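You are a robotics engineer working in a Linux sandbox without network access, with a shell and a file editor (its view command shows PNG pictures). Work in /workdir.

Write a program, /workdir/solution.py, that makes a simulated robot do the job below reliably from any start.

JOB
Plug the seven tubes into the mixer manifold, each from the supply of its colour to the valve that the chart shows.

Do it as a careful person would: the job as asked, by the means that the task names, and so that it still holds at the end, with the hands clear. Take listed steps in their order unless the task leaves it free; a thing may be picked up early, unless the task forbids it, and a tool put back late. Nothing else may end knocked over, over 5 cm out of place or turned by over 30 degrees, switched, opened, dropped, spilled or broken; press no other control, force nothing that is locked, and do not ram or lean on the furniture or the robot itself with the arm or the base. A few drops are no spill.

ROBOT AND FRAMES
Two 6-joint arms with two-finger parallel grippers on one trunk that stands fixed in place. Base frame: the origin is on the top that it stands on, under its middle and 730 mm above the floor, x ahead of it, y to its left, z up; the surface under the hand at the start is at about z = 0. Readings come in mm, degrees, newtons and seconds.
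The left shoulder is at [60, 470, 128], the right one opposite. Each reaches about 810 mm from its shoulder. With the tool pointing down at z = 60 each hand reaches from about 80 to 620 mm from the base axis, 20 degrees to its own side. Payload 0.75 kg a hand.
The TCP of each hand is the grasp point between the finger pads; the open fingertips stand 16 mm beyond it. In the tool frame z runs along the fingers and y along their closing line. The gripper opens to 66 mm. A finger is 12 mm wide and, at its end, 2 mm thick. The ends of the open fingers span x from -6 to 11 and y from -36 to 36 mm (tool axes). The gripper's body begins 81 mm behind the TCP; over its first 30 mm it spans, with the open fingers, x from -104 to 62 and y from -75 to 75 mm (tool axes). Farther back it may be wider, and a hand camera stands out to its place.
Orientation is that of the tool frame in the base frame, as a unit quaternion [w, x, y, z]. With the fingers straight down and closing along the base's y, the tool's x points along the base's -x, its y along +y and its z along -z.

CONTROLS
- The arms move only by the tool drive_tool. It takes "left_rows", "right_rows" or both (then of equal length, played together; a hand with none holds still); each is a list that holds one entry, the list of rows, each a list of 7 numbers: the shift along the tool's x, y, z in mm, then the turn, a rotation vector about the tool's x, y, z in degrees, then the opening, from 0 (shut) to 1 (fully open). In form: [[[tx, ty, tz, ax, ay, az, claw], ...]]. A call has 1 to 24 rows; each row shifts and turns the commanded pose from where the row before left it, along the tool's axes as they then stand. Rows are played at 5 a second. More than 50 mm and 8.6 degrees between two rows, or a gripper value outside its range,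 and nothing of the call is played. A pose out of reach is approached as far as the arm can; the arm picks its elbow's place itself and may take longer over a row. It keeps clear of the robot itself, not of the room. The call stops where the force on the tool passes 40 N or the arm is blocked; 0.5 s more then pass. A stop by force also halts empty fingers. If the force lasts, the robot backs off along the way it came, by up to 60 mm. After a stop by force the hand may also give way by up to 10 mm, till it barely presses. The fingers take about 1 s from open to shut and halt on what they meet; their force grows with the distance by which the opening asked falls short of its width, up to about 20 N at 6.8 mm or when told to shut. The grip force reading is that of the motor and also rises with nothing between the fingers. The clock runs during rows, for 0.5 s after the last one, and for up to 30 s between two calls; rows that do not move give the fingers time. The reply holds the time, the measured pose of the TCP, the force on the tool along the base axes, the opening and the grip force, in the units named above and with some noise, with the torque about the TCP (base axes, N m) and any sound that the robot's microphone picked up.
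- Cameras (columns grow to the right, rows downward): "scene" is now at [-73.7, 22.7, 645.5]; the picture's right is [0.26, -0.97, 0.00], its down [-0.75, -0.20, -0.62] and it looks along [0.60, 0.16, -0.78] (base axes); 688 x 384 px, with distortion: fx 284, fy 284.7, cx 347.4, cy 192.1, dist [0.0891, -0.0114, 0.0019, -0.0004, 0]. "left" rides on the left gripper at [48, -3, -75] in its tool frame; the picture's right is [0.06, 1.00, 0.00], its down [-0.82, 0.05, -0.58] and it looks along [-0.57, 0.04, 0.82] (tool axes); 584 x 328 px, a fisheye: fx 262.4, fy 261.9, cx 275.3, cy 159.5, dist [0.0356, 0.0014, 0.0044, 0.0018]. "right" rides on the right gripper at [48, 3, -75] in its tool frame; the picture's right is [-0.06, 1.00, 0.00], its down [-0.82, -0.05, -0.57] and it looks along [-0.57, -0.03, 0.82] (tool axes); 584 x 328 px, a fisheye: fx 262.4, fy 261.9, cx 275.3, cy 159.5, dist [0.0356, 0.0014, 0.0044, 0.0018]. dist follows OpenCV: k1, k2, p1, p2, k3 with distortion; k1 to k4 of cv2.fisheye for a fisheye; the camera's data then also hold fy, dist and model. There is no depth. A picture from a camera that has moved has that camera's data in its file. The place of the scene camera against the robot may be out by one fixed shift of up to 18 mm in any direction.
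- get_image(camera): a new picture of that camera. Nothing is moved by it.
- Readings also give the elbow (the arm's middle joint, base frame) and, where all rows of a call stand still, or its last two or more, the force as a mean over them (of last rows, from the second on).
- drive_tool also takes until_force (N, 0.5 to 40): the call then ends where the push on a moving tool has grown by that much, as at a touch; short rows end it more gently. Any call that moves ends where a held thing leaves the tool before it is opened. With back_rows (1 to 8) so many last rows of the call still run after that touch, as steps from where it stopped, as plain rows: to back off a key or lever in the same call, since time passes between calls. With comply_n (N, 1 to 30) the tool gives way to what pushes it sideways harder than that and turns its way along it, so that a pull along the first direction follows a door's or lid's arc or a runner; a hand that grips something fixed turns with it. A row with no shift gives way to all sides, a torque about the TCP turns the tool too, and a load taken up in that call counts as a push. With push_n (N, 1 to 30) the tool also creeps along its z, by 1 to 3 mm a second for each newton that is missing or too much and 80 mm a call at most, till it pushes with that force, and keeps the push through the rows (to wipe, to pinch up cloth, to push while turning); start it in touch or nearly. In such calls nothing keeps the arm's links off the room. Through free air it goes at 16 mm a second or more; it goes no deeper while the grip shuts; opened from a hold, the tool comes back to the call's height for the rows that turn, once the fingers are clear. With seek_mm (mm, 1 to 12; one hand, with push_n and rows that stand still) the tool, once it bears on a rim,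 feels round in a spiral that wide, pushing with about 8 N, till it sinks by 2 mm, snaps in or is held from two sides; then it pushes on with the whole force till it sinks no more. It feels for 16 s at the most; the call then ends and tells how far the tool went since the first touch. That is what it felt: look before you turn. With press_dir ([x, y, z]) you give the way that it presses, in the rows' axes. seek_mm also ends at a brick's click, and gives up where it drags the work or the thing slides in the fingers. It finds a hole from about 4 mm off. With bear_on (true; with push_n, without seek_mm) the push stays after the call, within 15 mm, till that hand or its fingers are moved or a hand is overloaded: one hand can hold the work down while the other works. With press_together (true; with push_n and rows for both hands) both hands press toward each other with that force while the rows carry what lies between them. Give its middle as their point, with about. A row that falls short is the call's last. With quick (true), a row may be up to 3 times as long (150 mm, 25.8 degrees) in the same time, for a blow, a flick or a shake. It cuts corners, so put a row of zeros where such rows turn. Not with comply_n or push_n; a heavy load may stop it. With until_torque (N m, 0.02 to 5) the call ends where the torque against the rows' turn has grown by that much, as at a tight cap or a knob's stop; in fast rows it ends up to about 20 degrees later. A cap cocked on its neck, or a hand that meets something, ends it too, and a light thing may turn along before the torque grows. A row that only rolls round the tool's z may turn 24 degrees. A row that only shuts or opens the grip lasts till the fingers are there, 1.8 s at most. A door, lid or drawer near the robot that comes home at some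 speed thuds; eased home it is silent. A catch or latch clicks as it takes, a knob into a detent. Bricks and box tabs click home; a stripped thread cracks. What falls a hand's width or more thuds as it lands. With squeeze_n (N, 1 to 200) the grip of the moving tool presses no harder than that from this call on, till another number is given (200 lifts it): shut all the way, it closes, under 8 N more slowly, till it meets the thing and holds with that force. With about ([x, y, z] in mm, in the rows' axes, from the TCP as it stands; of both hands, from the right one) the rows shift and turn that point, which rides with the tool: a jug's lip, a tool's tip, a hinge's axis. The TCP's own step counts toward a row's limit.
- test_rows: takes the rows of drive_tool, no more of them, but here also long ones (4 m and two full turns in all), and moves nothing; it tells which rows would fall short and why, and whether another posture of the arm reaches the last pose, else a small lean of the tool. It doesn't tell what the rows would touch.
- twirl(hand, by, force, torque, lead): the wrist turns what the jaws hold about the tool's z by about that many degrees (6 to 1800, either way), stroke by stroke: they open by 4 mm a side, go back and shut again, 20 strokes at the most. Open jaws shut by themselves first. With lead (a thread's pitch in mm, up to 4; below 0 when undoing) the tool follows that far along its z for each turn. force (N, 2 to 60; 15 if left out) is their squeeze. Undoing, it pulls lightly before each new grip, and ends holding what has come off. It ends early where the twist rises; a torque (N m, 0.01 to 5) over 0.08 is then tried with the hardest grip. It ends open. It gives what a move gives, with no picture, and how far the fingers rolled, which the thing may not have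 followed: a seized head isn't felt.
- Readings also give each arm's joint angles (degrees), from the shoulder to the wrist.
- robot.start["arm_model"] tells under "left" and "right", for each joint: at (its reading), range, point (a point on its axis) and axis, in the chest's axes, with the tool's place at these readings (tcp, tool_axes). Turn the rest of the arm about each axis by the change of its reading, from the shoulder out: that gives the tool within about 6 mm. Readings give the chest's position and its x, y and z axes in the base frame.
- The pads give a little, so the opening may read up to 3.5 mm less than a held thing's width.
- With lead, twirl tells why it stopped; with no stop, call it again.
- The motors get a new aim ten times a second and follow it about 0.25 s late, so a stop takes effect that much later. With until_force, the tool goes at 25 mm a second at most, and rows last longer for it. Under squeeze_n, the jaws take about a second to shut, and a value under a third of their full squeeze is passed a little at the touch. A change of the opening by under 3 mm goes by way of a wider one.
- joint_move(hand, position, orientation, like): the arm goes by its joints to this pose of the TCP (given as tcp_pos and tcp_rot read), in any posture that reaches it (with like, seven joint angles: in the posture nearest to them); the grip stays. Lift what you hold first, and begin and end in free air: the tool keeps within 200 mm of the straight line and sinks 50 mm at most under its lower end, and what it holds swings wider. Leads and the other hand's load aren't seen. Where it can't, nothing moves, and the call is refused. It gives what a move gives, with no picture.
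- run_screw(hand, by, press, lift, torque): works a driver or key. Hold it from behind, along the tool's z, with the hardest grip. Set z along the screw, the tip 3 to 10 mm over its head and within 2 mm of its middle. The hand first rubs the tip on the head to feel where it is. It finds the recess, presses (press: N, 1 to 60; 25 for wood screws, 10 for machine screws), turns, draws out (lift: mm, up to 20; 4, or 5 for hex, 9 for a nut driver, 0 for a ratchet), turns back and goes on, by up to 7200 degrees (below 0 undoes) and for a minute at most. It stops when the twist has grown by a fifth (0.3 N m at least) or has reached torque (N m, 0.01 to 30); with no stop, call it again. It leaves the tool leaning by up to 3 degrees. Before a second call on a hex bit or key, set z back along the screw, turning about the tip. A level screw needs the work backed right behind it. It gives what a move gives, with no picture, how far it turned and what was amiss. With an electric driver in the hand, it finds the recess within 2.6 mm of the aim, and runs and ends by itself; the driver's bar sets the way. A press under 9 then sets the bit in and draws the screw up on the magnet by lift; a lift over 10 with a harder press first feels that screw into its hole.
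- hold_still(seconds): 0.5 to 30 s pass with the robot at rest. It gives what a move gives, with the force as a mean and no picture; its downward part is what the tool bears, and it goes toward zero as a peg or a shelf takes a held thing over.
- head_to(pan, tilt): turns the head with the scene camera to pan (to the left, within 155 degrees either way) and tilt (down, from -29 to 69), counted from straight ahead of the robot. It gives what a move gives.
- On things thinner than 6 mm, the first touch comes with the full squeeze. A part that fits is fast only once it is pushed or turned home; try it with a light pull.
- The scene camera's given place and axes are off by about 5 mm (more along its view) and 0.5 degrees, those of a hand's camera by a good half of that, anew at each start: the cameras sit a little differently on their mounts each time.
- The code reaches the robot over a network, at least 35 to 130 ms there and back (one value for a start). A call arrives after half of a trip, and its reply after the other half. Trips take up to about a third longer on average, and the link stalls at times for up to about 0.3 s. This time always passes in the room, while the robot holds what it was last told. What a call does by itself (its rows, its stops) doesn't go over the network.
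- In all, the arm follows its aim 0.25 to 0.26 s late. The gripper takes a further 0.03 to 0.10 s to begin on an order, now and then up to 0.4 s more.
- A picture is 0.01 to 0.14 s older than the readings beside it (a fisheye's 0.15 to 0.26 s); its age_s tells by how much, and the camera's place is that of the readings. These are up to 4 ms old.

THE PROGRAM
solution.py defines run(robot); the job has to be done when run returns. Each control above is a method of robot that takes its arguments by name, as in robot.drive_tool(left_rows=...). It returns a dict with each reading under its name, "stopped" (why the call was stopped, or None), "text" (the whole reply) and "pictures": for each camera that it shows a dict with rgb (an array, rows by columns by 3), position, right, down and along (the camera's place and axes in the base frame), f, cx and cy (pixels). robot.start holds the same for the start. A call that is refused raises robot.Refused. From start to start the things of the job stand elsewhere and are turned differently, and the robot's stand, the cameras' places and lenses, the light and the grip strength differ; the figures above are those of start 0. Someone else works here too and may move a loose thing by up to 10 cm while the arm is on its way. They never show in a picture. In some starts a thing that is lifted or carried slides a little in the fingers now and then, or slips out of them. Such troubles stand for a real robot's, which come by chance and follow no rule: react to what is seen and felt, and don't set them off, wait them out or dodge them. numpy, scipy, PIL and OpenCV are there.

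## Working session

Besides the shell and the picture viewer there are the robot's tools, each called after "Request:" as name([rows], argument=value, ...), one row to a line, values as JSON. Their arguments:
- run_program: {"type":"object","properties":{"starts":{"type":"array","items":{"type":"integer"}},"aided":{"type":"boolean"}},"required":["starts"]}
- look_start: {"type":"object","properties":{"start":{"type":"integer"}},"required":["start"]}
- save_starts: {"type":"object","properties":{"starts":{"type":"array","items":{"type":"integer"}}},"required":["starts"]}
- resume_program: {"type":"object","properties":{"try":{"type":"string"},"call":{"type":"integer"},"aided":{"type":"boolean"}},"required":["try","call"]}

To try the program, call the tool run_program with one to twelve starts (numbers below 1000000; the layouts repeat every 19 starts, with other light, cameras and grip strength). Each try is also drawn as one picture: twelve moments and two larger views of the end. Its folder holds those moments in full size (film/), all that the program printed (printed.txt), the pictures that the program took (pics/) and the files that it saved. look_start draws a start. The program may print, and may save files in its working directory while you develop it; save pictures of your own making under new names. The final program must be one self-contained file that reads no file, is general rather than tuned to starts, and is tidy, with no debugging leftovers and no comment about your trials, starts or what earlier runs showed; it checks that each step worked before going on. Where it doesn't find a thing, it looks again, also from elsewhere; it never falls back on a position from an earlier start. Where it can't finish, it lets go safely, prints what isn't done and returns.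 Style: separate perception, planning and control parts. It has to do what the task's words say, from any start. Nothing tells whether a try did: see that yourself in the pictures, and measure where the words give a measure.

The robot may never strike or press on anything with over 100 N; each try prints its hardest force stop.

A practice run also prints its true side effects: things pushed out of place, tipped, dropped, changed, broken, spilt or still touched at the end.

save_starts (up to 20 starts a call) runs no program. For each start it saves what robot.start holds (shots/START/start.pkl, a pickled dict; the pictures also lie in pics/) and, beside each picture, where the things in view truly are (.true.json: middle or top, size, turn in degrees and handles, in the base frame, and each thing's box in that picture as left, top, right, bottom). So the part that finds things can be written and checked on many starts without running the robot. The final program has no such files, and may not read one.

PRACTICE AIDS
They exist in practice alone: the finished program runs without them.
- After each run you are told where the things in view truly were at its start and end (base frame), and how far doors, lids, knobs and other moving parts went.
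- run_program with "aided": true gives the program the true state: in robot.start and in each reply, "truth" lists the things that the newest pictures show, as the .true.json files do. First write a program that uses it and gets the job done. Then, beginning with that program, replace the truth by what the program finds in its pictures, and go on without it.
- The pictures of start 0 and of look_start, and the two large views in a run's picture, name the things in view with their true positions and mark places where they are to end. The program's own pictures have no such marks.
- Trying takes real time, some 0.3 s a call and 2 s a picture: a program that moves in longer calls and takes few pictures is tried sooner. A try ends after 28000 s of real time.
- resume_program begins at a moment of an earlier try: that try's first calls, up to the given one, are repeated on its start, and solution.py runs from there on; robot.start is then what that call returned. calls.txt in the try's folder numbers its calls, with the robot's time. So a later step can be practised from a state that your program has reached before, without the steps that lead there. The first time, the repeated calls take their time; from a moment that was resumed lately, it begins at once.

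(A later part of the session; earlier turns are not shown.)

```bash
cd /workdir && cat src/60_job.py
```

```text
class Job:
    def __init__(self, robot):
        self.robot, self.room = robot, Room()
        self.left, self.right = (Arm(robot, side, self.room) for side in ("left", "right"))
        self.scene_fix = Pose(np.zeros(3), np.eye(3))
        self.bounds = None

    # ---- Getting to know the bench ----

    def park(self, arm):
        rest = Pose(np.array([280.0, 480, 330] if arm is self.left else [190.0, -330, 300]), upright_axes(180))
        if length(arm.goal.p - rest.p) < 15:
            return
        if self.room.chart is None:
            arm.move(Pose(np.array([arm.goal.p[0], max(arm.goal.p[1], rest.p[1]), rest.p[2]]), arm.goal.R), rest)
        else:
            arm.travel(rest)

    def scene(self):
        view = View(self.robot.get_image(camera="scene")["pictures"]["scene"])
        view.pose = self.scene_fix * view.pose
        return view

    def prepare(self):
        room = self.room
        self.park(self.right)
        self.park(self.left)
        for pan, tilt in ((20, 53), (10, 48), (32, 48), (-10, 53)):
            self.robot.head_to(pan=pan, tilt=tilt)
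            self.robot.hold_still(seconds=0.5)
            view = self.scene()
            manifold, chart = find_manifold(view), read_chart(view)
            if manifold and chart:
                break
        else:
            raise Setback("the manifold and its chart were not found")
        room.supplies, room.valves = name_colours(ring_colours(view, manifold)[SUPPLY]), chart[1]
        room.manifold, room.chart = Pose(level(manifold.p, MANIFOLD_HEIGHT), manifold.R), chart[0]
        self.calibrate_arms()
        R = turn(Z, bearing(room.manifold.R[:, 0]) - bearing(manifold.R[:, 0]))
        self.scene_fix = Pose(room.manifold.p - R @ manifold.p, R)
        view.pose = self.scene_fix * view.pose
        room.chart, room.home = (read_chart(view) or chart)[0], room.manifold.p

    def calibrate_arms(self):
        arms = self.left, self.right
        turns = waist_offsets([arm.model.shoulder for arm in arms], [self.calibrate_left(), self.calibrate_right()])
        for arm, angle in zip(arms, turns):
            arm.correct(arm.offsets + arm.model.sense * angle * np.eye(6)[0])
        self.room.manifold = self.room.manifold.swung(self.left.model.shoulder, turns[0])

    def calibrate_left(self):
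        front, side = (grip_axes(-Z, heading(angle), 42) for angle in (180, 90))
        views = [((-60, 0, 150), upright_axes(180)), ((0, -60, 110), upright_axes(-100)), ((36, 90, 70), side),
                 ((36, -40, 60), side), ((10, 0, 100), upright_axes(20)), ((-36, -90, 60), front),
                 ((-36, 90, 60), front)]
        return self.calibrate(self.left, [Pose(self.room.manifold.p + p, R) for p, R in views], known=False)

    def calibrate_right(self):
        middle = self.room.manifold.p
        views = [((-40, -170, 250), -90), ((-20, -190, 170), -30), ((-110, -170, 160), -135),
                 ((-30, -170, 170), 180), ((-60, -130, 150), 140), ((-30, -190, 130), -90)]
        tools = [view_pose(self.right.mount, middle + eye, middle - 60 * Y, heading(top)) for eye, top in views]
        return self.calibrate(self.right, tools, known=True)

    def calibrate(self, arm, tools, known):
        """Finds where the arm truly is from how its camera sees the manifold; returns the manifold's pose."""
        room, mount, first, sightings = self.room, arm.mount, self.room.manifold, []
        if not known:
            first = Pose(first.p, turn(Z, bearing(first.R[:, 0])))
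        for tool in tools:
            if arm.model.margin(tool) < 0:
                continue
            arm.travel(tool)
            view = arm.look()
            seen = track_manifold(view, room.manifold, room.supplies, (), 21 if len(sightings) > 2 else 45)
            if seen:
                sightings.append((arm.model.joints(arm.reported), seen.inverse() * view.pose))
                offsets, arm.mount, manifold, misfits = calibrate(arm.model, mount, sightings, first, known)
                arm.correct(offsets)
                room.manifold = first if known else manifold
        if len(sightings) < 4 or np.median(misfits) > 2:
            raise Setback(f"the {arm.side} arm could not be measured against the manifold")
        self.park(arm)
        return manifold

    def sight_manifold(self, view, reach=6):
        room = self.room
        seen = track_manifold(view, room.manifold, room.supplies, room.plugged, reach)
        if seen:
            room.manifold = seen
        elif shifted_manifold(self.scene(), room.manifold):
            raise Setback("the manifold is not where it was")

    def overview(self):
        """A scene picture; if it shows that the manifold has moved, the left hand looks where to."""
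        view = self.scene()
        moved = shifted_manifold(view, self.room.manifold)
        if moved is None:
            return view
        self.relocate(moved)
        return self.scene()

    def relocate(self, guess):
        self.room.move_manifold(guess)
        for view in self.look_at(self.left, guess.p, 240, [0]):
            self.sight_manifold(view, reach=21)
        self.park(self.left)

    def survey(self):
        """Finds the loose tubes in the scene picture."""
        room = self.room
        self.park(self.left)
        self.park(self.right)
        view = self.overview()
        found = [find_tube(view, colour, room.manifold, room.chart)
                 for colour in COLOURS if colour not in room.plugged.values()]
        tubes = {tube.colour: tube for tube in found if tube}
        room.courses.update({colour: tube.points for colour, tube in tubes.items()})
        if self.bounds is None:
            points = np.vstack(list(room.courses.values()))[:, :2]
            self.bounds = points.min(0) - 30, points.max(0) + 30
        return tubes

    def nearer_arm(self, point):
        return min(self.left, self.right, key=lambda arm: length(arm.model.shoulder - point))

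    def look_at(self, arm, target, height, tops, lead=0.0):
        views, arm.opening = [], 66.0
        for tool in plan_views(self.room, arm, target, height, tops, lead):
            arm.travel(tool)
            views.append(arm.look())
        return views

    def look_along(self, arm, frame):
        self.park(self.right if arm is self.left else self.left)
        return self.look_at(arm, frame.p, 260, bearing(frame.R[:, 0]) + np.array([0, 180]), lead=40)

    # ---- Laying a tube out ----

    def clear_manifold(self):
        """Takes away the loose tubes that lie on the manifold or under it."""
        for _ in range(12):
            tubes = self.survey()
            overlaps = {colour: tube.seen[self.room.footprint_distance(tube.points) < 2.5]
                        for colour, tube in tubes.items()}
            in_the_way = [colour for colour in tubes if len(overlaps[colour])]
            if not in_the_way:
                return
            self.attempt(self.shift, max(in_the_way, key=lambda colour: overlaps[colour].sum()), tubes)

    def lay_out(self, colour):
        """Brings the tube to the table in front of the manifold; returns its frame there."""
        for _ in range(6):
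            tubes = self.survey()
            if colour not in tubes:
                raise Setback(f"the {colour} tube was not found")
            if lies_at(tubes[colour], plan_stage(self.room, colour)):
                return tubes[colour].frame
            if place := self.shift(colour, tubes, aside=False):
                return place
        raise Setback(f"the {colour} tube could not be freed")

    def shift(self, colour, tubes, aside=True):
        """Lays the tube out, and returns that place, or aside; a tube that is not free is only freed."""
        room, tube = self.room, tubes[colour]
        arm = self.nearer_arm(tube.frame.p)
        views = self.look_along(arm, tube.frame)
        close = [other for other in tubes.values() if length(other.points[:, None] - tube.points).min() < 70]
        traced = {other.colour: trace_tube(views, other.colour, other.frame, room.manifold, room.chart) for other in close}
        tube = traced[colour]
        if tube is None:
            raise Setback(f"the {colour} tube is not where it was")
        room.courses.update({name: other.points for name, other in traced.items() if other})
        on_top = [name for name, other in traced.items() if other and name != colour and lies_on(other, tube)]
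        if on_top:
            self.shift(on_top[0], {name: tubes[name] for name in tubes if name != colour})
        elif len(room.pinned_points(tube)):
            self.unpin(tube)
        elif aside:
            self.carry(arm, tube, plan_aside(room, tube, self.bounds))
        else:
            return self.carry(arm, tube, plan_stage(room, colour))
        return None

    def carry(self, arm, tube, place):
        (grip, up, over, release), overhang = plan_carry(self.room, arm.model, tube, place)
        with self.gripping(arm, TUBE_OPENING + 10) as way:
            self.take_tube(arm, tube, grip, TUBE_OPENING)
            way += [grip, up]
            arm.move(up, step=15)
            arm.travel(over, drooping_balls(grip, overhang), step=20)
            arm.move(release, step=12)
            if arm.width < 2:
                raise Setback(f"the {tube.colour} tube slipped out of the fingers")
            self.room.courses[tube.colour] = (release * grip.inverse())(tube.points)
        return place

    def unpin(self, tube):
        """Frees a tube from under the manifold; pulling it against that weight would kink it."""
        under = self.room.pinned_points(tube)
        end, side = np.sign(under[:, :2].mean(0))
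        depth = MANIFOLD_HALF[1] - (side * under[:, 1]).min()
        if depth < 20 and np.ptp(under[:, 0]) < 1.5 * MANIFOLD_HALF[0]:
            self.slide_off(-25 * end, side, depth + 13)
        elif side < 0:
            self.swing_out(tube)
        else:
            raise Setback(f"the {tube.colour} tube lies too far under the manifold")

    def swing_out(self, tube):
        lever, grip, out = plan_swing(self.room, self.left.model, tube)
        self.park(self.right)
        with self.gripping(self.left, PLUG_OPENING):
            self.take_tube(self.left, tube, grip, PLUG_OPENING)
            with self.levered_up(self.right, lever, -1):
                self.left.move(out, step=5)

    def slide_off(self, lever, side, distance):
        """Lets one end of the manifold ride on a fingertip, which slides along the table."""
        room, arm = self.room, self.left if side > 0 else self.right
        inward = -side * unit(level(room.manifold.R[:, 1]))
        distance = min(distance, 45 - (room.manifold.p - room.home) @ inward)
        if distance < 5:
            raise Setback("the manifold cannot be moved any farther")
        self.stand_clear()
        with self.levered_up(arm, lever, side):
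            start, gone, force = arm.goal, 0.0, 6
            while gone < distance and force < 30:
                arm.follow([start.shifted((gone + 4) * inward)], force=force * inward + 7 * Z)
                before, gone = gone, (arm.pose(LOWER_TIP) - start(LOWER_TIP)) @ inward
                force += 2 * (gone < before + 2)
            room.move_manifold(room.manifold.shifted(gone * inward))
        self.relocate(shifted_manifold(self.scene(), room.manifold) or room.manifold)

    @contextlib.contextmanager
    def levered_up(self, arm, x, side):
        """Raises one end of the manifold by twisting a fingertip that stands on the table under it."""
        lever = plan_lever(self.room, arm.model, x, side)
        inward, twist = unit(level(lever.R[:, 2])), Pose(np.zeros(3), np.eye(3)).swung(LOWER_TIP - 5 * X, 40)
        ready = lever.shifted(4 * Z - 14 * inward)
        arm.opening = 66.0
        arm.travel(ready.backed(40))
        arm.approach(ready, step=5)
        arm.lower_to_touch(8)
        try:
            arm.move(arm.goal.shifted(14 * inward), step=2, force=4 * inward)
            arm.move(arm.goal * twist, step=4, force=4 * inward)
            yield
            arm.move(arm.goal * twist.inverse(), step=4)
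        finally:
            arm.move(arm.goal.shifted(-40 * inward), arm.goal.shifted(40 * Z - 50 * inward), step=4)
        self.park(arm)

    def take_tube(self, arm, tube, grip, opening):
        arm.opening = opening
        arm.travel(grip.backed(50))
        if not still_there(arm.look(), tube, grip(FINGERTIP)):
            raise Setback(f"the {tube.colour} tube has moved")
        arm.approach(grip.backed(18), step=12)
        arm.approach(grip.shifted(1.5 * Z), step=5)
        arm.lower_to_touch(4)
        if not 2 < arm.grip(1.0) < opening - 11:
            raise Setback(f"the fingers missed the {tube.colour} tube")
        self.room.courses.pop(tube.colour, None)

    @contextlib.contextmanager
    def gripping(self, arm, opening):
        """Ends with the hand open and drawn back; after a setback its load first goes back its way."""
        way = []
        try:
            yield way
        except Setback:
            if way and arm.width > 2:
                reached = np.argmin([length(pose.p - arm.goal.p) for pose in way])
                with contextlib.suppress(Setback):
                    arm.move(*(pose.shifted(8 * Z) for pose in way[reached::-1]), step=15)
            raise
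        finally:
            arm.grip(opening)
            arm.move(arm.goal.backed(50), step=12)

    # ---- Plugging ----

    def plug_supply(self, colour):
        arm, room = self.left, self.room
        place = self.lay_out(colour)
        views = self.look_along(arm, place)
        tube = trace_tube(views, colour, place, room.manifold, room.chart)
        if tube is None:
            raise Setback(f"the {colour} tube is not where it was laid")
        room.courses[colour] = tube.points
        plug = self.hover(colour, views, find_lying_plug(views, tube), Z, TABLE_GRIP)
        socket = room.socket_of(colour, SUPPLY)
        with self.gripping(arm, PLUG_OPENING) as way:
            held = self.take_plug(colour, plug, TABLE_GRIP)
            seat = room.seat(socket)
            side = plan_side(room, arm.model, colour, seat, held, range(45, 95, 5))
            way += [arm.goal, *plan_raise(arm.model, held, arm.goal * held, seat, side)]
            arm.follow(way)
            self.insert(colour, held, socket, side)
        room.courses[colour] = bent_tube(seat, Pose(level(seat.p, 45) - 165 * X, plug_axes(-X - Z)))

    def plug_valve(self, colour):
        arm, room = self.left, self.room
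        supply, socket = room.seat(room.socket_of(colour, SUPPLY)), room.socket_of(colour, VALVE)
        spot = spot_hanging_plug(self.overview(), colour, supply.p, room.manifold, room.chart)
        if spot is None:
            raise Setback(f"the free {colour} plug was not spotted")
        room.courses[colour] = bent_tube(supply, Pose(spot, plug_axes(unit(level(spot - supply.p)) - Z)))
        views = self.look_at(arm, spot, 190, bearing(supply.p - spot) + np.array([-40, 0, 40]))
        plug, score = find_hanging_plug(views, colour, supply.p, spot)
        if plug is None:
            raise Setback(f"the free {colour} plug was not found")
        room.courses[colour] = bent_tube(supply, plug)
        side = plan_hanging_grip(room, arm.model, colour, plug, supply)
        if side is None:
            raise Setback(f"the free {colour} plug is out of reach")
        plug = self.hover(colour, views, plug, side, AIR_GRIP)
        with self.gripping(arm, PLUG_OPENING) as way:
            held = self.take_plug(colour, plug, AIR_GRIP)
            seat = room.seat(socket)
            side = plan_side(room, arm.model, colour, seat, held, (180, 170, 190, 200, 210, 220))
            way += [arm.goal, *plan_arch(arm.model, held, arm.goal * held, supply, seat, side)]
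            arm.follow(way)
            self.insert(colour, held, socket, side)
        room.courses[colour] = bent_tube(supply, seat)

    def hover(self, colour, views, plug, side, grip):
        """Goes near a plug and returns its pose as seen from there, with x toward the hand."""
        arm = self.left
        tool = Pose(plug.p, plug_axes(plug.R[:, 2], side)) * grip
        arm.opening = PLUG_OPENING + 10
        arm.travel(tool.backed(70))
        arm.move(tool.backed(40), rest=1)
        view = arm.look()
        plug, _ = fit_plug(views + [view], colour, [plug], (1.5, 1.5, 1.5, 4, 4, 12))
        if plug_scores([view], colour, plug.p[None], plug.R[None], gap=1.0)[0] < 0.35:
            raise Setback(f"the {colour} plug has moved")
        return Pose(plug.p, plug_axes(plug.R[:, 2], side))

    def take_plug(self, colour, plug, grip):
        """Returns the plug's pose in the tool frame."""
        arm, tool = self.left, plug * grip
        arm.opening = PLUG_OPENING
        arm.approach(tool.backed(10), step=8)
        arm.approach(tool, step=4)
        if not 11 < arm.grip(0.0) < 17:
            raise Setback(f"the fingers missed the {colour} plug")
        held = arm.pose.inverse() * plug
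        return self.see_held(colour, Pose(held.p * [1, 0, 1], plug_axes(held.R[:, 2] * [1, 0, 1], -X)), [arm.look()])

    def see_held(self, colour, held, views):
        if self.left.width < 11:
            raise Setback(f"the {colour} plug slipped out of the fingers")
        return find_held_plug([view.riding(self.left.mount) for view in views], colour, held)[0]

    def insert(self, colour, held, socket, side):
        """Aims the held plug at the socket by eye, feels that it enters, and presses it home."""
        arm, room = self.left, self.room

        def tool_at(height, aside=0.0):
            seat = room.seat(socket)
            pin = seat.R[:, 2]
            middle = seat.p - (height + PIN_TIP - BODY_HALF) * pin + aside * heading(side)
            return Pose(middle, plug_axes(pin, heading(side))) * held.inverse()

        def tip_height():
            return room.manifold.local((arm.pose * held)(PIN_TIP * Z))[2]

        def look():
            view = arm.look()
            self.sight_manifold(view)
            return self.see_held(colour, held, [view])

        def enter(aside):
            tip = held(PIN_TIP * Z)
            for height in (10, 6, 4, 3, 2.5):
                arm.approach(tool_at(height, aside), 3.1, tip)
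                if height < 5 and length(level(arm.error(tip))) < 0.6:
                    break
            arm.approach(tool_at(-5, aside), 2.5, tip)

        def clicks_in(aside):
            for force in (2, 4, 6, 9, 12, 14, 16, 18, 20, 22):
                if tip_height() > -5.5 and arm.read("contact_force")[2] > 8.5:
                    return False
                if "snap" in arm.follow([tool_at(max(tip_height() - 3, -15), aside)], force=-force * Z):
                    return True
            return False

        arm.move(arm.goal)
        held = look()
        for aside in (0, 0, 2, -2, 0):
            arm.approach(tool_at(16), step=8)
            held = look()
            enter(aside)
            if clicks_in(aside):
                room.plugged[socket] = colour
                arm.move(arm.pose)
                return
            arm.move(tool_at(25), step=5)
        raise Setback(f"the {colour} plug did not click in")

    # ---- The whole job ----

    def connect(self, colour):
        room = self.room
        for row, step in ((SUPPLY, self.plug_supply), (VALVE, self.plug_valve)):
            for _ in range(5):
                if room.socket_of(colour, row) in room.plugged:
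                    break
                self.attempt(step, colour)
            if room.socket_of(colour, row) not in room.plugged:
                return

    def attempt(self, step, *arguments):
        try:
            step(*arguments)
        except (Setback, self.robot.Refused) as setback:
            print(f"Setback: {setback}.")
            self.stand_clear()

    def stand_clear(self):
        for arm in sorted((self.left, self.right), key=lambda arm: abs(arm.goal.p[1] - 100)):
            with contextlib.suppress(Setback, self.robot.Refused):
                self.park(arm)

    def inspect(self):
        """Counts as open again each socket whose hole can be seen."""
        room = self.room
        views = [self.overview(), *self.look_at(self.left, room.manifold(-70 * X), 250, [0])]
        contrasts = np.max([hole_contrasts(view, room.manifold) for view in views], axis=0)
        room.plugged = {socket: colour for socket, colour in room.plugged.items() if contrasts[socket] < 0.5}

    def open_ends(self):
        room = self.room
        return [f"{colour} {name}" for colour in COLOURS for row, name in ((SUPPLY, "supply"), (VALVE, "valve"))
                if not room.plugged or room.socket_of(colour, row) not in room.plugged]

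    def work(self):
        self.prepare()
        for _ in range(3):
            self.attempt(self.clear_manifold)
            for colour in self.room.supplies[::-1]:
                self.connect(colour)
            self.attempt(self.inspect)
            if not self.open_ends():
                break


def run(robot):
    job = Job(robot)
    job.attempt(job.work)
    job.stand_clear()
    open_ends = job.open_ends()
    print(f"Not done: {', '.join(open_ends)}." if open_ends else "All seven tubes are plugged in as the chart shows.")
```

```bash
cd /workdir && cat src/32_room.py src/50_arm.py src/30_kinematics.py src/31_calibration.py
```

```text
def box_distance(points, low, high):
    beyond = np.maximum(np.asarray(low) - points, points - np.asarray(high))
    return length(np.maximum(beyond, 0)) + np.minimum(beyond.max(-1), 0)


def hand_balls(width):
    """Balls (x, y, z, radius in the tool frame) that fill the hand."""
    finger = np.array([(-0.5, 1, 15, 2), (5.5, 1, 15, 2), (2.5, 2, 6, 5), (2.5, 5, -4, 8), (3, 9, -18, 11),
                       (8, 14, -42, 17), (0, 22, -72, 21)]) + [0, width / 2, 0, 0]
    body = [(0, -28, -98, 30), (0, 28, -98, 30), (50, 0, -80, 16), (-82, 0, -108, 29), (-45, 0, -115, 24),
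            (0, 0, -145, 36), (0, 0, -200, 42)]
    return np.vstack([finger, finger * [1, -1, 1, 1], body])


def tube_balls(points):
    """Balls along a tube, from pin to pin."""
    ends = [points[i] + np.outer([5, 10, 16, 22], unit(points[i] - points[j])) for i, j in ((0, 5), (-1, -6))]
    points = np.vstack([points, *ends])
    in_plug = length(points[:, None] - [end[0] for end in ends]).min(1) < 14
    return np.column_stack([points, np.where(in_plug, BODY_RADIUS, TUBE_RADIUS)])


def drooping_balls(grip, overhang):
    """Balls in the tool frame along a tube that hangs from the fingers to both sides."""
    reach = np.linspace(-overhang, overhang, 13)[:, None]
    return np.insert(0.85 * (reach * unit(level(grip.R[:, 0])) - np.abs(reach) * Z) @ grip.R, 3, 10, axis=1)


def bent_tube(first, second):
    """The likely course of a tube between two plug poses."""
    t = np.linspace(0, 1, 100)[:, None]
    a, b = first(SLEEVE_END * Z), second(SLEEVE_END * Z)
    for handle in range(30, 160, 4):
        c, d = a - handle * first.R[:, 2], b - handle * second.R[:, 2]
        curve = (1 - t) ** 3 * a + 3 * t * (1 - t) * ((1 - t) * c + t * d) + t ** 3 * b
        if length(np.diff(curve, axis=0)).sum() > PLUG_SPACING + 2 * SLEEVE_END:
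            break
    return np.vstack([np.linspace(first.p, a, 10), curve, np.linspace(b, second.p, 10)])


class Room:
    """What is known of the bench: the fixtures, and where each tube lies or is plugged."""

    LIMITS = np.array([(-60, -470, -1e3), (BACK_WALL, SIDE_WALL, 1e3)])

    def __init__(self):
        self.manifold = self.home = self.chart = None
        self.supplies, self.valves = [], []
        self.courses = {}
        self.plugged = {}

    def socket_of(self, colour, row):
        return row, (self.supplies, self.valves)[row].index(colour)

    def seat(self, socket):
        """The pose of a plug that is home in the socket."""
        return self.manifold * Pose(SOCKETS[socket] + BODY_HALF * Z, plug_axes(-Z, X))

    def move_manifold(self, pose):
        shift, self.manifold = pose * self.manifold.inverse(), pose
        self.courses.update({colour: shift(self.courses[colour]) for colour in self.plugged.values()})

    def footprint_distance(self, points):
        return box_distance(self.manifold.local(points)[:, :2], -MANIFOLD_HALF, MANIFOLD_HALF)

    def pinned_points(self, tube):
        """The tube's points under the manifold, in the manifold's frame."""
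        under = (self.footprint_distance(tube.points) < 2.5) & (tube.points[:, 2] < 12)
        return self.manifold.local(tube.points[under])

    def solid_distance(self, points):
        half = np.append(MANIFOLD_HALF, 0)
        distances = [
            -box_distance(points, *self.LIMITS),
            box_distance(self.manifold.local(points), -half - 80 * Z, half),
            box_distance(self.chart.local(points), (-100, CHART_SIDES[0], -200), (CHART_LENGTH, CHART_SIDES[1], 5)),
            length(points[..., :2]) - 50,
            box_distance(np.abs(points), (0, 365, -50), (165, 575, 80))]
        return np.min(distances, axis=0)

    def tube_distance(self, points, skip=()):
        balls = [tube_balls(course) for colour, course in self.courses.items() if colour not in skip]
        if not balls:
            return np.full(np.shape(points)[:-1], 1e3)
        balls = np.vstack(balls)
        distance, nearest = cKDTree(balls[:, :3]).query(points)
        return distance - balls[nearest, 3]

    def clearances(self, tools, balls, skip=()):
        """For each tool pose, the distance of the hand's balls from solid things and from tubes."""
        centres, radii = np.array([tool(balls[:, :3]) for tool in tools]), balls[:, 3]
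        above = np.where(radii > 15, centres[..., 2], 1e3)
        return ((np.minimum(self.solid_distance(centres), above) - radii).min(1),
                (self.tube_distance(centres, skip) - radii).min(1))


def direct_path(model, start, goal, step=30.0):
    """Poses that swing evenly round the shoulder, with the wrist's joints turning evenly too."""
    q0, q1 = model.joints(start), model.joints(goal)
    ends = np.array([start.p, goal.p]) - level(model.shoulder)
    polar = np.column_stack([length(level(ends)), bearing(ends), ends[:, 2]])
    count = int(max(length(goal.p - start.p) / step, np.abs(q1 - q0).max() / 12)) + 1
    while True:
        path = [Pose(level(model.shoulder + radius * heading(angle), z), model.pose(q).R)
                for (radius, angle, z), q in zip(np.linspace(*polar, count + 1), np.linspace(q0, q1, count + 1))]
        swing = max(length(turn_vector(a.R.T @ b.R)) for a, b in zip(path, path[1:])) / min(7.5, step / 2)
        if swing <= 1:
            return path[1:]
        count = int(count * swing) + 1


def path_through(model, stops, step=30.0):
    legs = [(a, b) for a, b in zip(stops, stops[1:]) if not (np.allclose(a.p, b.p) and np.allclose(a.R, b.R))]
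    return [pose for a, b in legs for pose in direct_path(model, a, b, step)] or stops[-1:]


def detours(room, model, start, goal):
    """Lists of stops between two poses, from the shortest way to the widest."""
    def upright(pose):
        out = level(pose.p - model.shoulder)
        return Pose(pose.p + max(320 - length(out), 0) * unit(out), turn_onto(pose.R[:, 2], -Z) @ pose.R)

    outer = max(room.manifold.local([start.p, goal.p])[:, 1], key=abs)
    corner = room.manifold(np.append((MANIFOLD_HALF + 70) * [-1, np.sign(outer)], 0))
    lifted = [[Pose(level(end.p, max(end.p[2], top)), end.R) for end in (start, goal)] for top in range(20, 330, 50)]
    yield from lifted
    for a, b in lifted:
        across = direct_path(model, a, b)
        middle = across[len(across) // 2]
        inward = 70 * unit(level(room.manifold(-150 * X) - middle.p))
        yield from ([a, Pose(level(corner, max(a.p[2], b.p[2])), middle.R), b], [a, upright(middle), b], [a], [b],
                    [a, a.shifted(inward), b.shifted(inward), b], [upright(a), b], [a, upright(b)],
                    [upright(a), upright(b)])


def plan_route(room, model, start, goal, balls, step):
    """The first path that keeps the hand clear, or else the one that comes nearest to it."""
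    need = np.minimum(np.min(room.clearances([start, goal], balls), axis=0) - 3, 25)
    least = min(model.margin(start) - 2, 0)
    routes = []
    for stops in detours(room, model, start, goal):
        if min(map(model.margin, stops)) < least:
            continue
        path = path_through(model, [start, *stops, goal], step)
        places = np.array([pose.p for pose in path])
        wanted = np.min([need[i] + 0.15 * length(places - end.p) for i, end in enumerate((start, goal))], axis=0)
        clearances = room.clearances(path, balls)
        if clearances[0].min() < min(*need, 0) - 10 or min(map(model.margin, path)) < least:
            continue
        solid, loose = clearances - np.minimum(wanted, 25)
        slack = min(solid.min(), 0.5 * loose.min())
        if slack >= 0:
            return path
        routes.append((slack, path))
    if not routes:
        raise Setback("the arm has no free way")
    return max(routes, key=lambda route: route[0] - 0.03 * len(route[1]))[1]


# ======================================================================================
# Control
# ======================================================================================

class Arm:
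    """Drives one arm to true poses, making up for its joints' offsets, sag and friction."""

    # Degrees by which a joint's command must lead: for weight, for friction, and for each N m.
    SAG = np.array([0.0, -0.5, 0.0, 0.3, 0.0, -0.1])
    PLAY = np.array([0.08, 0.7, 0.45, 0.2, 0.3, 0.15])
    GIVE = np.array([0.55, 0.2, 0.26, 0.7, 0.7, 0.0])

    def __init__(self, robot, side, room):
        self.robot, self.side, self.room = robot, side, room
        self.model = Kinematics(robot.start, side)
        self.reading = robot.start
        self.offsets, self.sense, self.trim = np.zeros(6), np.zeros(6), np.zeros(3)
        self.aim = self.goal = self.reported
        self.opening = min(self.width, 66.0)
        self.mount = self.reported.inverse() * View(self.picture()).pose

    def read(self, name):
        return np.array(self.reading[f"{self.side}_{name}"], float)

    @property
    def reported(self):
        return Pose(self.read("tcp_pos"), Rotation.from_quat(np.roll(self.read("tcp_rot"), -1)).as_matrix())

    @property
    def pose(self):
        return self.model.pose(self.model.joints(self.reported) + self.offsets)

    @property
    def width(self):
        return float(self.read("width"))

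    def correct(self, offsets):
        self.goal = self.model.pose(self.model.joints(self.goal) + offsets - self.offsets)
        self.offsets = offsets

    def picture(self):
        return self.robot.get_image(camera=self.side)["pictures"][self.side]

    def look(self):
        view = View(self.picture())
        view.pose = self.pose * self.mount
        view.hide_fingers(self.pose, self.width)
        return view

    def play(self, aims):
        """Commands these poses, one a row; returns what was heard meanwhile."""
        steps = [self.aim]
        for aim in aims:
            last = steps[-1]
            swing = turn_vector(last.R.T @ aim.R)
            count = int(max(length(aim.p - last.p) / 48, length(swing) / 8.4)) + 1
            steps += [Pose(last.p + t * (aim.p - last.p), last.R @ turn_by(t * swing))
                      for t in np.arange(1, count + 1) / count]
        heard = []
        for first in range(0, len(steps) - 1, 24):
            part = steps[first:first + 25]
            rows = [[*a.local(b.p).round(6).tolist(), *turn_vector(a.R.T @ b.R).round(6).tolist(), self.opening / 66.0]
                    for a, b in zip(part, part[1:])]
            self.reading = self.robot.drive_tool(**{f"{self.side}_rows": [rows]})
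            self.aim = part[-1]
            heard += re.findall(r"heard: (.*)", self.reading["text"])
            if self.reading["stopped"] or "out of reach" in self.reading["text"]:
                why = self.reading["stopped"] or "out of reach"
                self.restart()
                raise Setback(f"the {self.side} arm fell short: {why}")
        return " ".join(heard)

    def restart(self):
        """After a move that fell short, commands count from where the tool has got to."""
        self.aim, self.goal, self.trim = self.reported, self.pose, np.zeros(3)
        place, axes, joints = (self.read(name).tolist() for name in ("tcp_pos", "tcp_rot", "joint angles"))
        with contextlib.suppress(self.robot.Refused):
            self.reading = self.robot.joint_move(hand=self.side, position=place, orientation=axes, like=joints)

    def follow(self, path, rest=0, force=None):
        aims, before = [], self.model.joints(self.goal.shifted(self.trim))
        for pose in path:
            q = self.model.joints(pose.shifted(self.trim))
            self.sense = np.clip(self.sense + (q - before) / 0.05, -1, 1)
            command = q - self.offsets + self.SAG + self.PLAY * self.sense
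            if force is not None:
                command += self.GIVE * self.model.torques(q, force)
            aims.append(self.model.pose(np.clip(command, *(self.model.limits + [1, -1]).T)))
            before = q
        self.goal = path[-1]
        return self.play(aims + aims[-1:] * rest)

    def move(self, *stops, step=30.0, rest=0, force=None):
        return self.follow(path_through(self.model, [self.goal, *stops], step), rest, force)

    def travel(self, goal, load=(), step=30.0):
        """Goes to goal by a free way; load is the balls of what the hand carries."""
        self.trim = np.zeros(3)
        balls = np.vstack([hand_balls(max(self.width, self.opening)), *load])
        self.follow(plan_route(self.room, self.model, self.goal, goal, balls, step), rest=1)

    def error(self, point=(0, 0, 0)):
        return self.pose(point) - self.goal(point)

    def approach(self, goal, step, point=(0, 0, 0)):
        """Moves on from free air, making up for how far this point of the tool is off now."""
        error = 0.8 * self.error(point)
        self.trim, self.goal = self.trim - error, self.goal.shifted(error)
        return self.move(goal, step=step)

    def lower_to_touch(self, most):
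        for _ in range(most):
            if self.read("contact_force")[2] < 5:
                self.move(self.goal.shifted(-Z))

    def grip(self, opening):
        self.opening = opening
        self.play([self.aim] * 2)
        return self.width


# ======================================================================================
# Planning
# ======================================================================================

class Kinematics:
    """A six-joint arm with a ball wrist, elbow up."""

    def __init__(self, start, side):
        model = start["arm_model"][side]
        point, at = np.array(model["point"], float), model["at"]
        self.shoulder = point[1] + np.round(start["chest position"])
        self.sense = np.sign(model["axis"][0][2])
        self.lengths = np.linalg.norm(np.diff([point[1], point[3], point[5], model["tcp"]], axis=0), axis=1)
        upper = turn(Z, -self.sense * at[0]) @ (point[3] - point[1])
        self.crank = np.degrees(np.arctan2(upper[0], upper[2])) - at[1]
        self.limits = np.delete(model["range"], 2, axis=0)

    def pose(self, q):
        waist = turn(Z, self.sense * q[0])
        upper, fore = waist @ turn(Y, q[1] + self.crank), waist @ turn(Y, q[1] + q[2])
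        R = fore @ turn(Z, self.sense * q[3]) @ turn(Y, q[4]) @ turn(Z, self.sense * q[5])
        return Pose(self.shoulder + self.lengths @ [upper[:, 2], fore[:, 2], R[:, 2]], R)

    def joints(self, pose):
        a, b, c = self.lengths
        wrist = pose.p - c * pose.R[:, 2] - self.shoulder
        d = np.clip(np.linalg.norm(wrist), 50, a + b - 0.01)
        slope = angle_between(wrist, Z)
        upper = slope - np.degrees(np.arccos((a * a + d * d - b * b) / (2 * a * d)))
        fore = slope + np.degrees(np.arccos((b * b + d * d - a * a) / (2 * b * d)))
        W = (turn(Z, bearing(wrist)) @ turn(Y, fore)).T @ pose.R
        return np.array([self.sense * bearing(wrist), upper - self.crank, fore - upper + self.crank,
                         self.sense * bearing(W[:, 2]), angle_between(W[:, 2], Z),
                         self.sense * bearing(W[2] * [-1, 1, 1])])

    def torques(self, q, force):
        """The joint torques (N m) with which the tool exerts this force."""
        levers = [self.pose(q + 0.01 * joint).p for joint in np.eye(6)] - self.pose(q).p
        return levers @ force / np.radians(0.01) / 1000

    def margin(self, pose):
        """Degrees left to a joint limit, a stretched or folded arm, a straight wrist or the wall."""
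        q = self.joints(pose)
        elbow = self.shoulder + self.lengths[0] * np.sin(np.radians(q[1])) * heading(self.sense * q[0])
        wrist = pose.p - self.lengths[2] * pose.R[:, 2]
        return min((q - self.limits[:, 0]).min(), (self.limits[:, 1] - q).min(), q[2] - self.crank - 15, 162 - q[2],
                   q[4] - 10, (SIDE_WALL - 60 - elbow[1]) / 5, (length(level(wrist - self.shoulder)) - 60) / 3)


def grip_axes(pin, side, slant):
    """Tool axes for a plug whose pin points along pin, with the hand slanted toward side."""
    pin = unit(pin)
    side = unit(side - np.dot(side, pin) * pin)
    c, s = np.cos(np.radians(slant)), np.sin(np.radians(slant))
    z, x = c * pin - s * side, -s * pin - c * side
    return np.column_stack([x, np.cross(z, x), z])


def upright_axes(camera_bearing, lean=0.0):
    """Fingers down, the camera on the given side of them; they lean toward it by lean."""
    return turn(Z, camera_bearing) @ turn(Y, -lean) @ np.diag([1.0, -1.0, -1.0])


def calibrate(model, mount, sightings, manifold, known):
    """Joint offsets, camera mount and manifold pose that agree best with the sightings.

    A sighting is the joint readings and the camera's pose against the manifold. With known,
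    the manifold's pose is trusted.
    """
    trust = np.array([1.0 if known else 0.2, 0.4, 0.4, 3, 3, 3] + [2.5] * 3 + [0.25] * 3
                     + ([3, 3, 1, 0.4, 0.4, 0.5] if known else [20, 20, 1, 0.5, 0.5, 3]))

    def unpack(x):
        return (x[:6], Pose(x[6:9], turn_by(x[9:12])) * mount,
                Pose(manifold.p + x[12:15], turn_by(x[15:]) @ manifold.R))

    def misfits(x):
        offsets, camera, board = unpack(x)
        errors = [(board * seen * camera.inverse()).inverse() * model.pose(q + offsets) for q, seen in sightings]
        return np.array([np.append(e.p, 3 * turn_vector(e.R)) for e in errors])

    x = least_squares(lambda x: np.append(misfits(x) / 0.3, x / trust), np.zeros(18), loss="soft_l1", f_scale=2).x
    return (*unpack(x), length(misfits(x)))


def waist_offsets(shoulders, manifolds):
    """An arm cannot see how far its waist is off; these two turns make the arms agree on the manifold."""
    left, right = (np.cross(Z, manifold.p - shoulder)[:2] for shoulder, manifold in zip(shoulders, manifolds))
    return np.degrees(np.linalg.solve(np.column_stack([left, -right]), (manifolds[1].p - manifolds[0].p)[:2]))
```

```bash
cd /workdir && cat src/10_camera.py src/11_manifold.py src/12_chart.py src/13_tubes.py
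```

```text
# ======================================================================================
# Perception
# ======================================================================================

def sample(image, uv):
    """Bilinear image values at pixel positions of any shape."""
    flat = uv.reshape(-1, 2).astype(np.float32)
    count = len(flat)
    grid = np.resize(flat, (-(-count // 1024), 1024, 2))
    values = cv2.remap(image, grid, None, cv2.INTER_LINEAR)
    return values.reshape((-1,) + image.shape[2:])[:count].reshape(uv.shape[:-1] + image.shape[2:])


def blur(image, sigma):
    return cv2.GaussianBlur(image.astype(np.float32), (0, 0), sigma)


class View:
    """A picture with the model of its camera."""

    def __init__(self, picture):
        self.rgb = np.asarray(picture["rgb"], np.uint8)
        u, _, vt = np.linalg.svd(np.array([picture[k] for k in ("right", "down", "along")], float).T)
        self.pose = Pose(np.array(picture["position"], float), u @ vt)
        self.focal = np.array([picture["f"], picture.get("fy", picture["f"])], float)
        self.centre = np.array([picture["cx"], picture["cy"]], float)
        self.dist = np.resize(np.append(picture.get("dist", []), np.zeros(5)), 5)
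        self.fisheye = picture.get("model") == "fisheye"
        self.clear = np.pad(np.ones(np.array(self.rgb.shape[:2]) - 4, np.float32), 2)

    def project(self, points):
        x, y, z = np.moveaxis(self.pose.local(points), -1, 0)
        d = self.dist
        if self.fisheye:
            r = np.hypot(x, y) + 1e-9
            t = np.arctan2(r, z)
            t2 = t * t
            k = t * (1 + t2 * (d[0] + t2 * (d[1] + t2 * (d[2] + t2 * d[3])))) / r
            a, b = x * k, y * k
        else:
            z = np.maximum(z, 0.5 * np.hypot(x, y))
            x, y = x / z, y / z
            r2 = x * x + y * y
            k = 1 + r2 * (d[0] + r2 * (d[1] + r2 * d[4]))
            a = x * k + 2 * d[2] * x * y + d[3] * (r2 + 2 * x * x)
            b = y * k + d[2] * (r2 + 2 * y * y) + 2 * d[3] * x * y
        return np.stack([a, b], -1) * self.focal + self.centre

    def hide_fingers(self, tool, width):
        corners = np.array(FINGER_OUTLINE + FINGER_OUTLINE[:1]) + width / 2 * Y
        outline = np.concatenate([np.linspace(a, b, 8) for a, b in zip(corners, corners[1:])])
        for side in (1, -1):
            polygon = [np.round(self.project(tool(outline * [1, side, 1]))).astype(np.int32)]
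            cv2.fillPoly(self.clear, polygon, 0)
            cv2.polylines(self.clear, polygon, True, 0, 7)
        rows, columns = np.indices(self.clear.shape)
        self.clear[np.hypot(columns - self.centre[0], rows - self.centre[1]) > 1.15 * self.focal[0]] = 0

    def riding(self, mount):
        """The same picture with the tool frame as its frame and nothing hidden."""
        view = copy.copy(self)
        view.balanced, view.tints = self.balanced, self.tints
        view.pose, view.clear = mount, np.ones_like(self.clear)
        return view

    def sees(self, points):
        return sample(self.clear, self.project(points)) > 0.99

    def at(self, image, points):
        return sample(image, self.project(points))

    @cached_property
    def balanced(self):
        """The picture without its colour cast, scaled so that the table nearby is about 1."""
        rgb = blur(self.rgb, 0.6)
        pixels = rgb[(self.clear > 0) & (rgb.min(-1) > 40) & (rgb.max(-1) < 250)]
        rgb /= np.median(pixels / pixels.mean(-1, keepdims=True), axis=0)
        value = rgb.max(-1)
        typical = np.percentile(value[self.clear > 0], 75)
        table = (np.ptp(rgb, axis=-1) < 0.12 * value) & (value > 0.55 * typical) & (self.clear > 0)
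        light = (blur(value * table, 14) + 0.02 * typical) / (blur(table, 14) + 0.02)
        return (rgb / light[..., None]).astype(np.float32)

    @cached_property
    def tints(self):
        """For each colour, a picture of how much each pixel looks like it (0 to 1)."""
        hue, saturation, value = cv2.split(cv2.cvtColor(self.balanced, cv2.COLOR_RGB2HSV))
        chroma = saturation * value
        spans = {"red": (-15, 9), "orange": (14, 32), "yellow": (40, 60), "green": (100, 160), "blue": (200, 235)}
        tints = {name: ramp(np.abs(wrap(hue - (a + b) / 2)), (b - a) / 2 + 6, (b - a) / 2)
                 * ramp(saturation, 0.06, 0.45) * ramp(chroma, 0.04, 0.1) for name, (a, b) in spans.items()}
        tints["blue"] *= ramp(chroma, 0.13, 0.25)

        # Brown has the hue of orange and brass that of yellow; both are duller.
        vivid = ramp(value + 0.7 * chroma, 1.0, 1.2)
        if self.fisheye:
            vivid = np.maximum(vivid, ramp(saturation, 0.63, 0.72) * ramp(chroma, 0.2, 0.35))
        orange, yellow = (cv2.dilate(blur(vivid * (tints[name] > 0.3), 0.6), np.ones((5, 5)))
                          for name in ("orange", "yellow"))
        tints["brown"] = np.minimum(tints["orange"] * (1.2 if self.fisheye else 3), 1) * (1 - orange)
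        tints["orange"] *= orange
        tints["yellow"] *= 0.2 + 0.8 * yellow

        around = cv2.morphologyEx(blur(value, 1), cv2.MORPH_OPEN, np.ones((41, 41) if self.fisheye else (9, 9)))
        tints["white"] = ramp(value - np.maximum(around, 0.95), 0.06, 0.25) * ramp(saturation, 0.2, 0.1)
        return tints


def level_grid(x_range, y_range, z, step):
    xs, ys = np.meshgrid(np.arange(*x_range, step), np.arange(*y_range, step), indexing="ij")
    return np.stack([xs, ys, np.full(xs.shape, z)], -1).astype(float)


# ---- The manifold ----

def find_manifold(view):
    """Searches the whole table for the two rows of rings; None if they are not in view."""
    step = 2.0
    grid = level_grid((60, 720), (-400, 640), MANIFOLD_HEIGHT, step)
    uv = view.project(grid)
    top = sample(blur(view.rgb, 0.6), uv)
    radius = np.hypot(*np.mgrid[-10:11, -10:11]) * step
    ring = blur((radius > HOLE_RADIUS) & (radius < RING_RADIUS), 0.7)
    light = np.log(top.max(-1) + 15)
    match = np.pad(cv2.matchTemplate(light, ring, cv2.TM_CCOEFF_NORMED), 10)
    match = blur(cv2.dilate(np.clip(match, 0, 1) ** 3 * sample(view.clear, uv), np.ones((3, 3))), 0.8)
    best, pose = 2.5, None
    for yaw in np.arange(-90, 90, 1.5):
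        R = turn(Z, yaw)
        offsets = np.round(SOCKETS.reshape(-1, 3) @ R.T / step).astype(int)
        votes = sum(np.roll(match, (-i, -j), (0, 1)) for i, j, _ in offsets)
        if votes.max() > best:
            best, pose = votes.max(), Pose(grid[np.unravel_index(votes.argmax(), votes.shape)], R)
    if pose is None:
        return None
    colourful = np.ptp(ring_colours(view, pose), axis=-1).mean(-1)
    if colourful[VALVE] > colourful[SUPPLY]:
        pose = Pose(pose.p, pose.R @ turn(Z, 180))
    return fit_manifold(view, pose, (), (15.0, 0.4))


def ring_colours(view, pose):
    return np.median(view.at(view.balanced, pose(SOCKETS[:, :, None] + 9.5 * heading(np.arange(0, 360, 20)))), axis=2)


def track_manifold(view, guess, supplies, taken, reach):
    """Finds the manifold in a hand's picture within reach of a guess; colours tell the rings apart."""
    spokes = heading(np.arange(22.5, 360, 45))
    spots = SOCKETS[:, :, None] + np.multiply.outer([10.5, 17.5], spokes)[:, None, None]
    paints = np.array([[PAINTS[name] for name in supplies], [PAINTS["white"]] * 7])[:, :, None]
    shifts = level_grid((-reach, reach + 1), (-reach, reach + 1), 0, 3).reshape(-1, 3)
    wide = (-1, 0, 1) if reach > 15 else (0,)
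    best, pose = 0.0, None
    for rise, yaw in product(wide, wide):
        turned = guess * Pose(10.0 * rise * Z, turn(Z, 4 * yaw))
        uv = view.project(turned(spots[:, None] + shifts[:, None, None, None]))
        ring, ground = sample(view.balanced, uv) + 0.05
        seen = sample(view.clear, uv).min(0)
        match = np.clip(np.log(ring.max(-1) / ground.max(-1)), -0.3, 0.5) * ramp(angle_between(ring, paints), 22, 8)
        scores = ((match - 0.15) * seen).sum((1, 2, 3))
        if scores.max() > best:
            best, pose = scores.max(), Pose(turned(shifts[scores.argmax()]), turned.R)
    for slack in ((20.0, 6.0),) * 2 if reach > 15 else ((3.0, 0.3),):
        pose = pose and fit_manifold(view, pose, taken, slack)
    return pose


def ring_outline(taken):
    """Points on the rings' borders, with the directions that lead from ring to dark."""
    points, outward = [], []
    for socket in np.ndindex(2, 7):
        spokes = heading(np.arange(0, 360, 10))
        points.append(SOCKETS[socket] + RING_RADIUS * spokes)
        outward.append(spokes)
        if socket not in taken:
            points.append(SOCKETS[socket] + HOLE_RADIUS * spokes[::3])
            outward.append(-spokes[::3])
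    return np.concatenate(points), np.concatenate(outward)


def fit_manifold(view, guess, taken, slack):
    """Fits the ring borders near a guess; slack is how far (mm, degrees) that is trusted."""
    points, outward = ring_outline(taken)
    rgb = blur(view.rgb, 0.6)
    light = rgb.max(-1) + 0.5 * np.maximum(rgb[..., 0] - rgb[..., 2], 0)

    def profile(pose, base, offsets):
        uv = view.project(pose(base[..., None, :] + offsets[:, None] * outward[:, None]))
        return uv, sample(light, uv), sample(view.clear, uv).min(-1) > 0.99

    shifts = level_grid((-3, 4), (-3, 4), 0, 1.5).reshape(-1, 3)
    _, values, seen = profile(guess, points + shifts[:, None], np.array([-2.0, 2.0]))
    contrast = np.clip(np.log((values[..., 0] + 10) / (values[..., 1] + 10)), -0.3, 0.5)
    x = np.append(shifts[(contrast * seen).sum(-1).argmax()], np.zeros(3))
    pivot = points[seen.any(0)].mean(0) if seen.any() else np.zeros(3)

    def moved(x):
        R = turn_by(x[3:])
        return guess * Pose(x[:3] + pivot - R @ pivot, R)

    rows = np.arange(len(points))
    for span in (4.0, 3.0, 2.5, 2.5):
        uv, values, seen = profile(moved(x), points, np.linspace(-span, span, 21))
        fall = values[:, :-2] - values[:, 2:]
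        k = fall[:, 1:-1].argmax(1) + 1
        a, b, c = fall[rows, k - 1], fall[rows, k], fall[rows, k + 1]
        part = np.clip(0.5 * (a - c) / np.minimum(a - 2 * b + c, -1e-3), -1, 1)
        edge = uv[rows, k + 1] + part[:, None] * (uv[rows, k + 2] - uv[rows, k]) / 2
        along = view.project(moved(x)(points + np.cross(Z, outward))) - uv[:, 10]
        normal = unit(along[:, ::-1] * [1, -1])
        good = seen & (values[:, :3].mean(1) > 1.25 * values[:, -3:].mean(1) + 8)
        if good.sum() < 25:
            return None

        def misfit(x):
            return ((view.project(moved(x)(points[good])) - edge[good]) * normal[good]).sum(1)

        def residuals(x):
            r, soft = misfit(x), span / 5
            return np.concatenate([np.sign(r) * soft * np.sqrt(np.log1p((r / soft) ** 2)),
                                   x[:3] / slack[0], x[3:] / slack[1]])

        x = least_squares(residuals, x, max_nfev=25).x
    agree = np.sum(np.abs(misfit(x)) < 0.9)
    return moved(x) if agree >= max(25, 0.25 * seen.sum()) else None


def shifted_manifold(view, last):
    """Where the scene picture shows the dark top now, if that is clearly not where it last was."""
    rim = np.array([(x, y, 0) for x, y in product(np.linspace(-1, 1, 9), np.linspace(-1, 1, 13)) if 1 in (abs(x), abs(y))])
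    inside, outside = (rim * np.append(MANIFOLD_HALF + margin, 0) for margin in (-7, 9))
    dark = ramp(view.balanced.min(-1), 0.7, 0.45)

    def scores(R, places):
        inner, outer = (view.at(dark, places[:, None] + points @ R.T) for points in (inside, outside))
        return (inner - 0.5 * outer).mean(1)

    best, pose = scores(last.R, last.p + level_grid((-6, 7), (-6, 7), 0, 3).reshape(-1, 3)).max() + 0.1, None
    places = last.p + level_grid((-120, 121), (-120, 121), 0, 4).reshape(-1, 3)
    for yaw in range(-30, 31, 3):
        found = scores(turn(Z, yaw) @ last.R, places)
        if found.max() > best:
            best, pose = found.max(), Pose(places[found.argmax()], turn(Z, yaw) @ last.R)
    return pose


def hole_contrasts(view, manifold):
    """For each socket, how much darker its middle is than the ring all round it."""
    middles = SOCKETS[:, :, None] + level_grid((-3, 4), (-3, 4), 0, 1).reshape(-1, 3)
    spots = manifold(middles[..., None, :] + np.multiply.outer([1.5, 7], heading(np.arange(0, 360, 30)))[:, None, None, None])
    hole, ring = view.at(view.balanced.max(-1), spots) + 0.02
    return ((1 - hole.mean(-1) / ring.min(-1)) * view.sees(spots[1]).all(-1)).max(-1)


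# ---- The chart ----

def name_colours(samples):
    """Gives each of seven colour samples a different one of the seven names."""
    logs = [np.log(np.array(c) + 0.15) for c in (samples, list(PAINTS.values()))]
    seen, known = (c - c.mean(0) for c in logs)
    return [COLOURS[i] for i in linear_sum_assignment(length(seen[:, None] - known) ** 2)[1]]


def read_chart(view):
    """The chart's pose and the colours that end at valves 1 to 7; None if it is not in view."""
    paper = blur(view.balanced.min(-1), 1.0)
    beside = np.array([[0, 0, 0], [0, 25.5, 0], [0, -25.5, 0]])

    def best(feet, yaws):
        found = []
        for yaw in yaws:
            R = turn(Z, yaw) @ turn(Y, -CHART_SLOPE)
            values = view.at(paper, feet[:, None, None, None] + (DISCS[:, :, None] + beside) @ R.T)
            blank = values[..., 1:].min(-1)
            scores = (np.clip(blank - values[..., 0], -0.1, 0.8) + 0.3 * ramp(blank, 0.6, 0.9)).sum((1, 2))
            found.append((scores.max(), yaw, Pose(feet[scores.argmax()], R)))
        return max(found, key=lambda entry: entry[0])

    _, yaw, pose = best(level_grid((250, 800), (-250, 550), 0, 8).reshape(-1, 3), range(-36, 37, 4))
    score, _, pose = best(pose.p + level_grid((-10, 11), (-10, 11), 0, 2).reshape(-1, 3), range(yaw - 4, yaw + 5))
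    spots = pose(DISCS[VALVE])
    valves = name_colours(view.at(view.balanced, spots))
    legible = all(view.at(view.tints[colour], spot) > 0.3 for colour, spot in zip(valves, spots) if colour != "white")
    return (pose, valves) if legible and score > 10 else None


# ---- Loose tubes ----

@dataclass
class Tube:
    """Points every 2 mm from plug to plug, and how well each was seen."""
    colour: str
    points: np.ndarray
    seen: np.ndarray

    def direction(self, i):
        return unit(self.points[min(i + 7, len(self.points) - 1)] - self.points[max(i - 7, 0)])

    @property
    def frame(self):
        a, b = self.points[[0, -1]]
        return Pose(level(self.points.mean(0)), turn(Z, bearing(b - a)))


def straightest_run(points, weights):
    """The frame of the tube-long strip that holds the most of these table points."""
    best, frame = 0.0, None
    for angle in range(-90, 90, 3):
        R = turn(Z, angle)
        local = (points @ R)[:, :2]
        corner = local.min(0) - 12
        cells = np.round((local - corner) / 4).astype(int)
        found = np.zeros(cells.max(0) + 4)
        np.maximum.at(found, tuple(cells.T), weights)
        found = ndimage.maximum_filter1d(found, 5, axis=1) + 0.2 * found
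        runs = ndimage.uniform_filter1d(found, 65, axis=0, mode="constant")
        if runs.max() > best:
            middle = corner + 4 * np.array(np.unravel_index(runs.argmax(), runs.shape))
            best, frame = runs.max(), Pose(R @ np.append(middle, 0), R)
    return frame


def tube_tint(view, colour, manifold, chart):
    """The colour's picture without what is printed on the chart and the manifold."""
    def rectangle(pose, xs, ys):
        corners = [(xs[i], ys[j], 0) for i, j in ((0, 0), (0, 1), (1, 1), (1, 0), (0, 0))]
        return pose(np.concatenate([np.linspace(a, b, 12) for a, b in zip(corners, corners[1:])]))

    margin = 4 if view.fisheye else 14
    outlines = [rectangle(chart, (8 - margin, CHART_LENGTH), np.add(CHART_SIDES, (-margin, margin)))]
    outlines += list(manifold(SOCKETS[SUPPLY, :, None] + (RING_RADIUS + margin / 2) * heading(np.arange(0, 360, 30))))
    if colour == "white":
        outlines.append(rectangle(manifold, *np.outer(MANIFOLD_HALF + margin, (-1, 1))))
    tint = view.tints[colour].copy()
    for outline in outlines:
        cv2.fillPoly(tint, [np.clip(view.project(outline), -1e4, 1e4).astype(np.int32)], 0)
    return blur(tint, 1.5 if view.fisheye else 0.5)


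def trace_tube(views, colour, frame, manifold, chart):
    """Follows a tube near the x axis of frame; two views or more also give its height."""
    heights = np.arange(3, 52, 2.0) if len(views) > 1 else [5.0]
    cells = frame(np.stack(np.meshgrid(np.arange(-200, 201, 2.0), np.arange(-45, 46, 1.0), heights,
                                       indexing="ij"), -1))
    tints = [tube_tint(view, colour, manifold, chart) for view in views]

    def evidence(points):
        seen = np.array([view.sees(points) for view in views])
        tint = np.array([view.at(tint, points) for view, tint in zip(views, tints)])
        return np.where(seen, tint, 1).min(0) * np.sqrt(seen.mean(0))

    gains = evidence(cells) - 0.002 * cells[..., 2]
    bend = -np.hypot(*np.meshgrid([0.1, 0, 0.1], [0.06, 0, 0.06]))
    for i in range(1, len(gains)):
        gains[i] += ndimage.grey_dilation(gains[i - 1], structure=bend, mode="nearest")
    places = np.stack(np.indices(gains.shape[1:]), -1)
    path, cost = [], 0
    for gain, slab in zip(gains[::-1], cells[::-1]):
        place = np.unravel_index((gain - cost).argmax(), gain.shape)
        path.append(slab[place])
        jump = np.abs(places - place)
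        cost = length(jump * [0.06, 0.1]) + 1e3 * (jump.max(-1) > 1)
    path = ndimage.gaussian_filter1d(np.array(path[::-1]), 3, axis=0, mode="nearest")
    along = np.append(0, np.cumsum(length(np.diff(path, axis=0))))
    path = np.column_stack([np.interp(np.arange(0, along[-1], 2.0), along, c) for c in path.T])

    seen = evidence(path)
    broad = np.minimum(*(evidence(path + side * frame.R[:, 1]) for side in (-4.5, 4.5)))
    count = int(PLUG_SPACING / 2)
    total = np.append(0, np.cumsum(np.minimum(seen, 0.5)))
    plugs = ndimage.uniform_filter1d(broad, 11)
    first = max(range(6, len(path) - count - 7),
                key=lambda i: total[i + count + 6] - total[i - 5] + 8 * (plugs[i] + plugs[i + count]))
    part = slice(first, first + count + 1)
    return Tube(colour, path[part], seen[part]) if np.mean(seen[part] > 0.2) > 0.2 else None


def find_tube(view, colour, manifold, chart):
    grid = level_grid((-20, 780), (-420, 630), 5.0, 2.0).reshape(-1, 3)
    tint = view.at(tube_tint(view, colour, manifold, chart) * view.clear, grid)
    marked = tint > 0.15
    if marked.sum() < 30:
        return None
    return trace_tube([view], colour, straightest_run(grid[marked], tint[marked]), manifold, chart)


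def still_there(view, tube, spot):
    """Whether a close picture shows the tube near spot where it was traced."""
    points = tube.points[(length(tube.points - spot) < 35) & view.sees(tube.points) & (tube.seen > 0.1)]
    return np.sum(view.at(cv2.dilate(view.tints[tube.colour], np.ones((11, 11))), points) > 0.25) > 0.5 * len(points)
```

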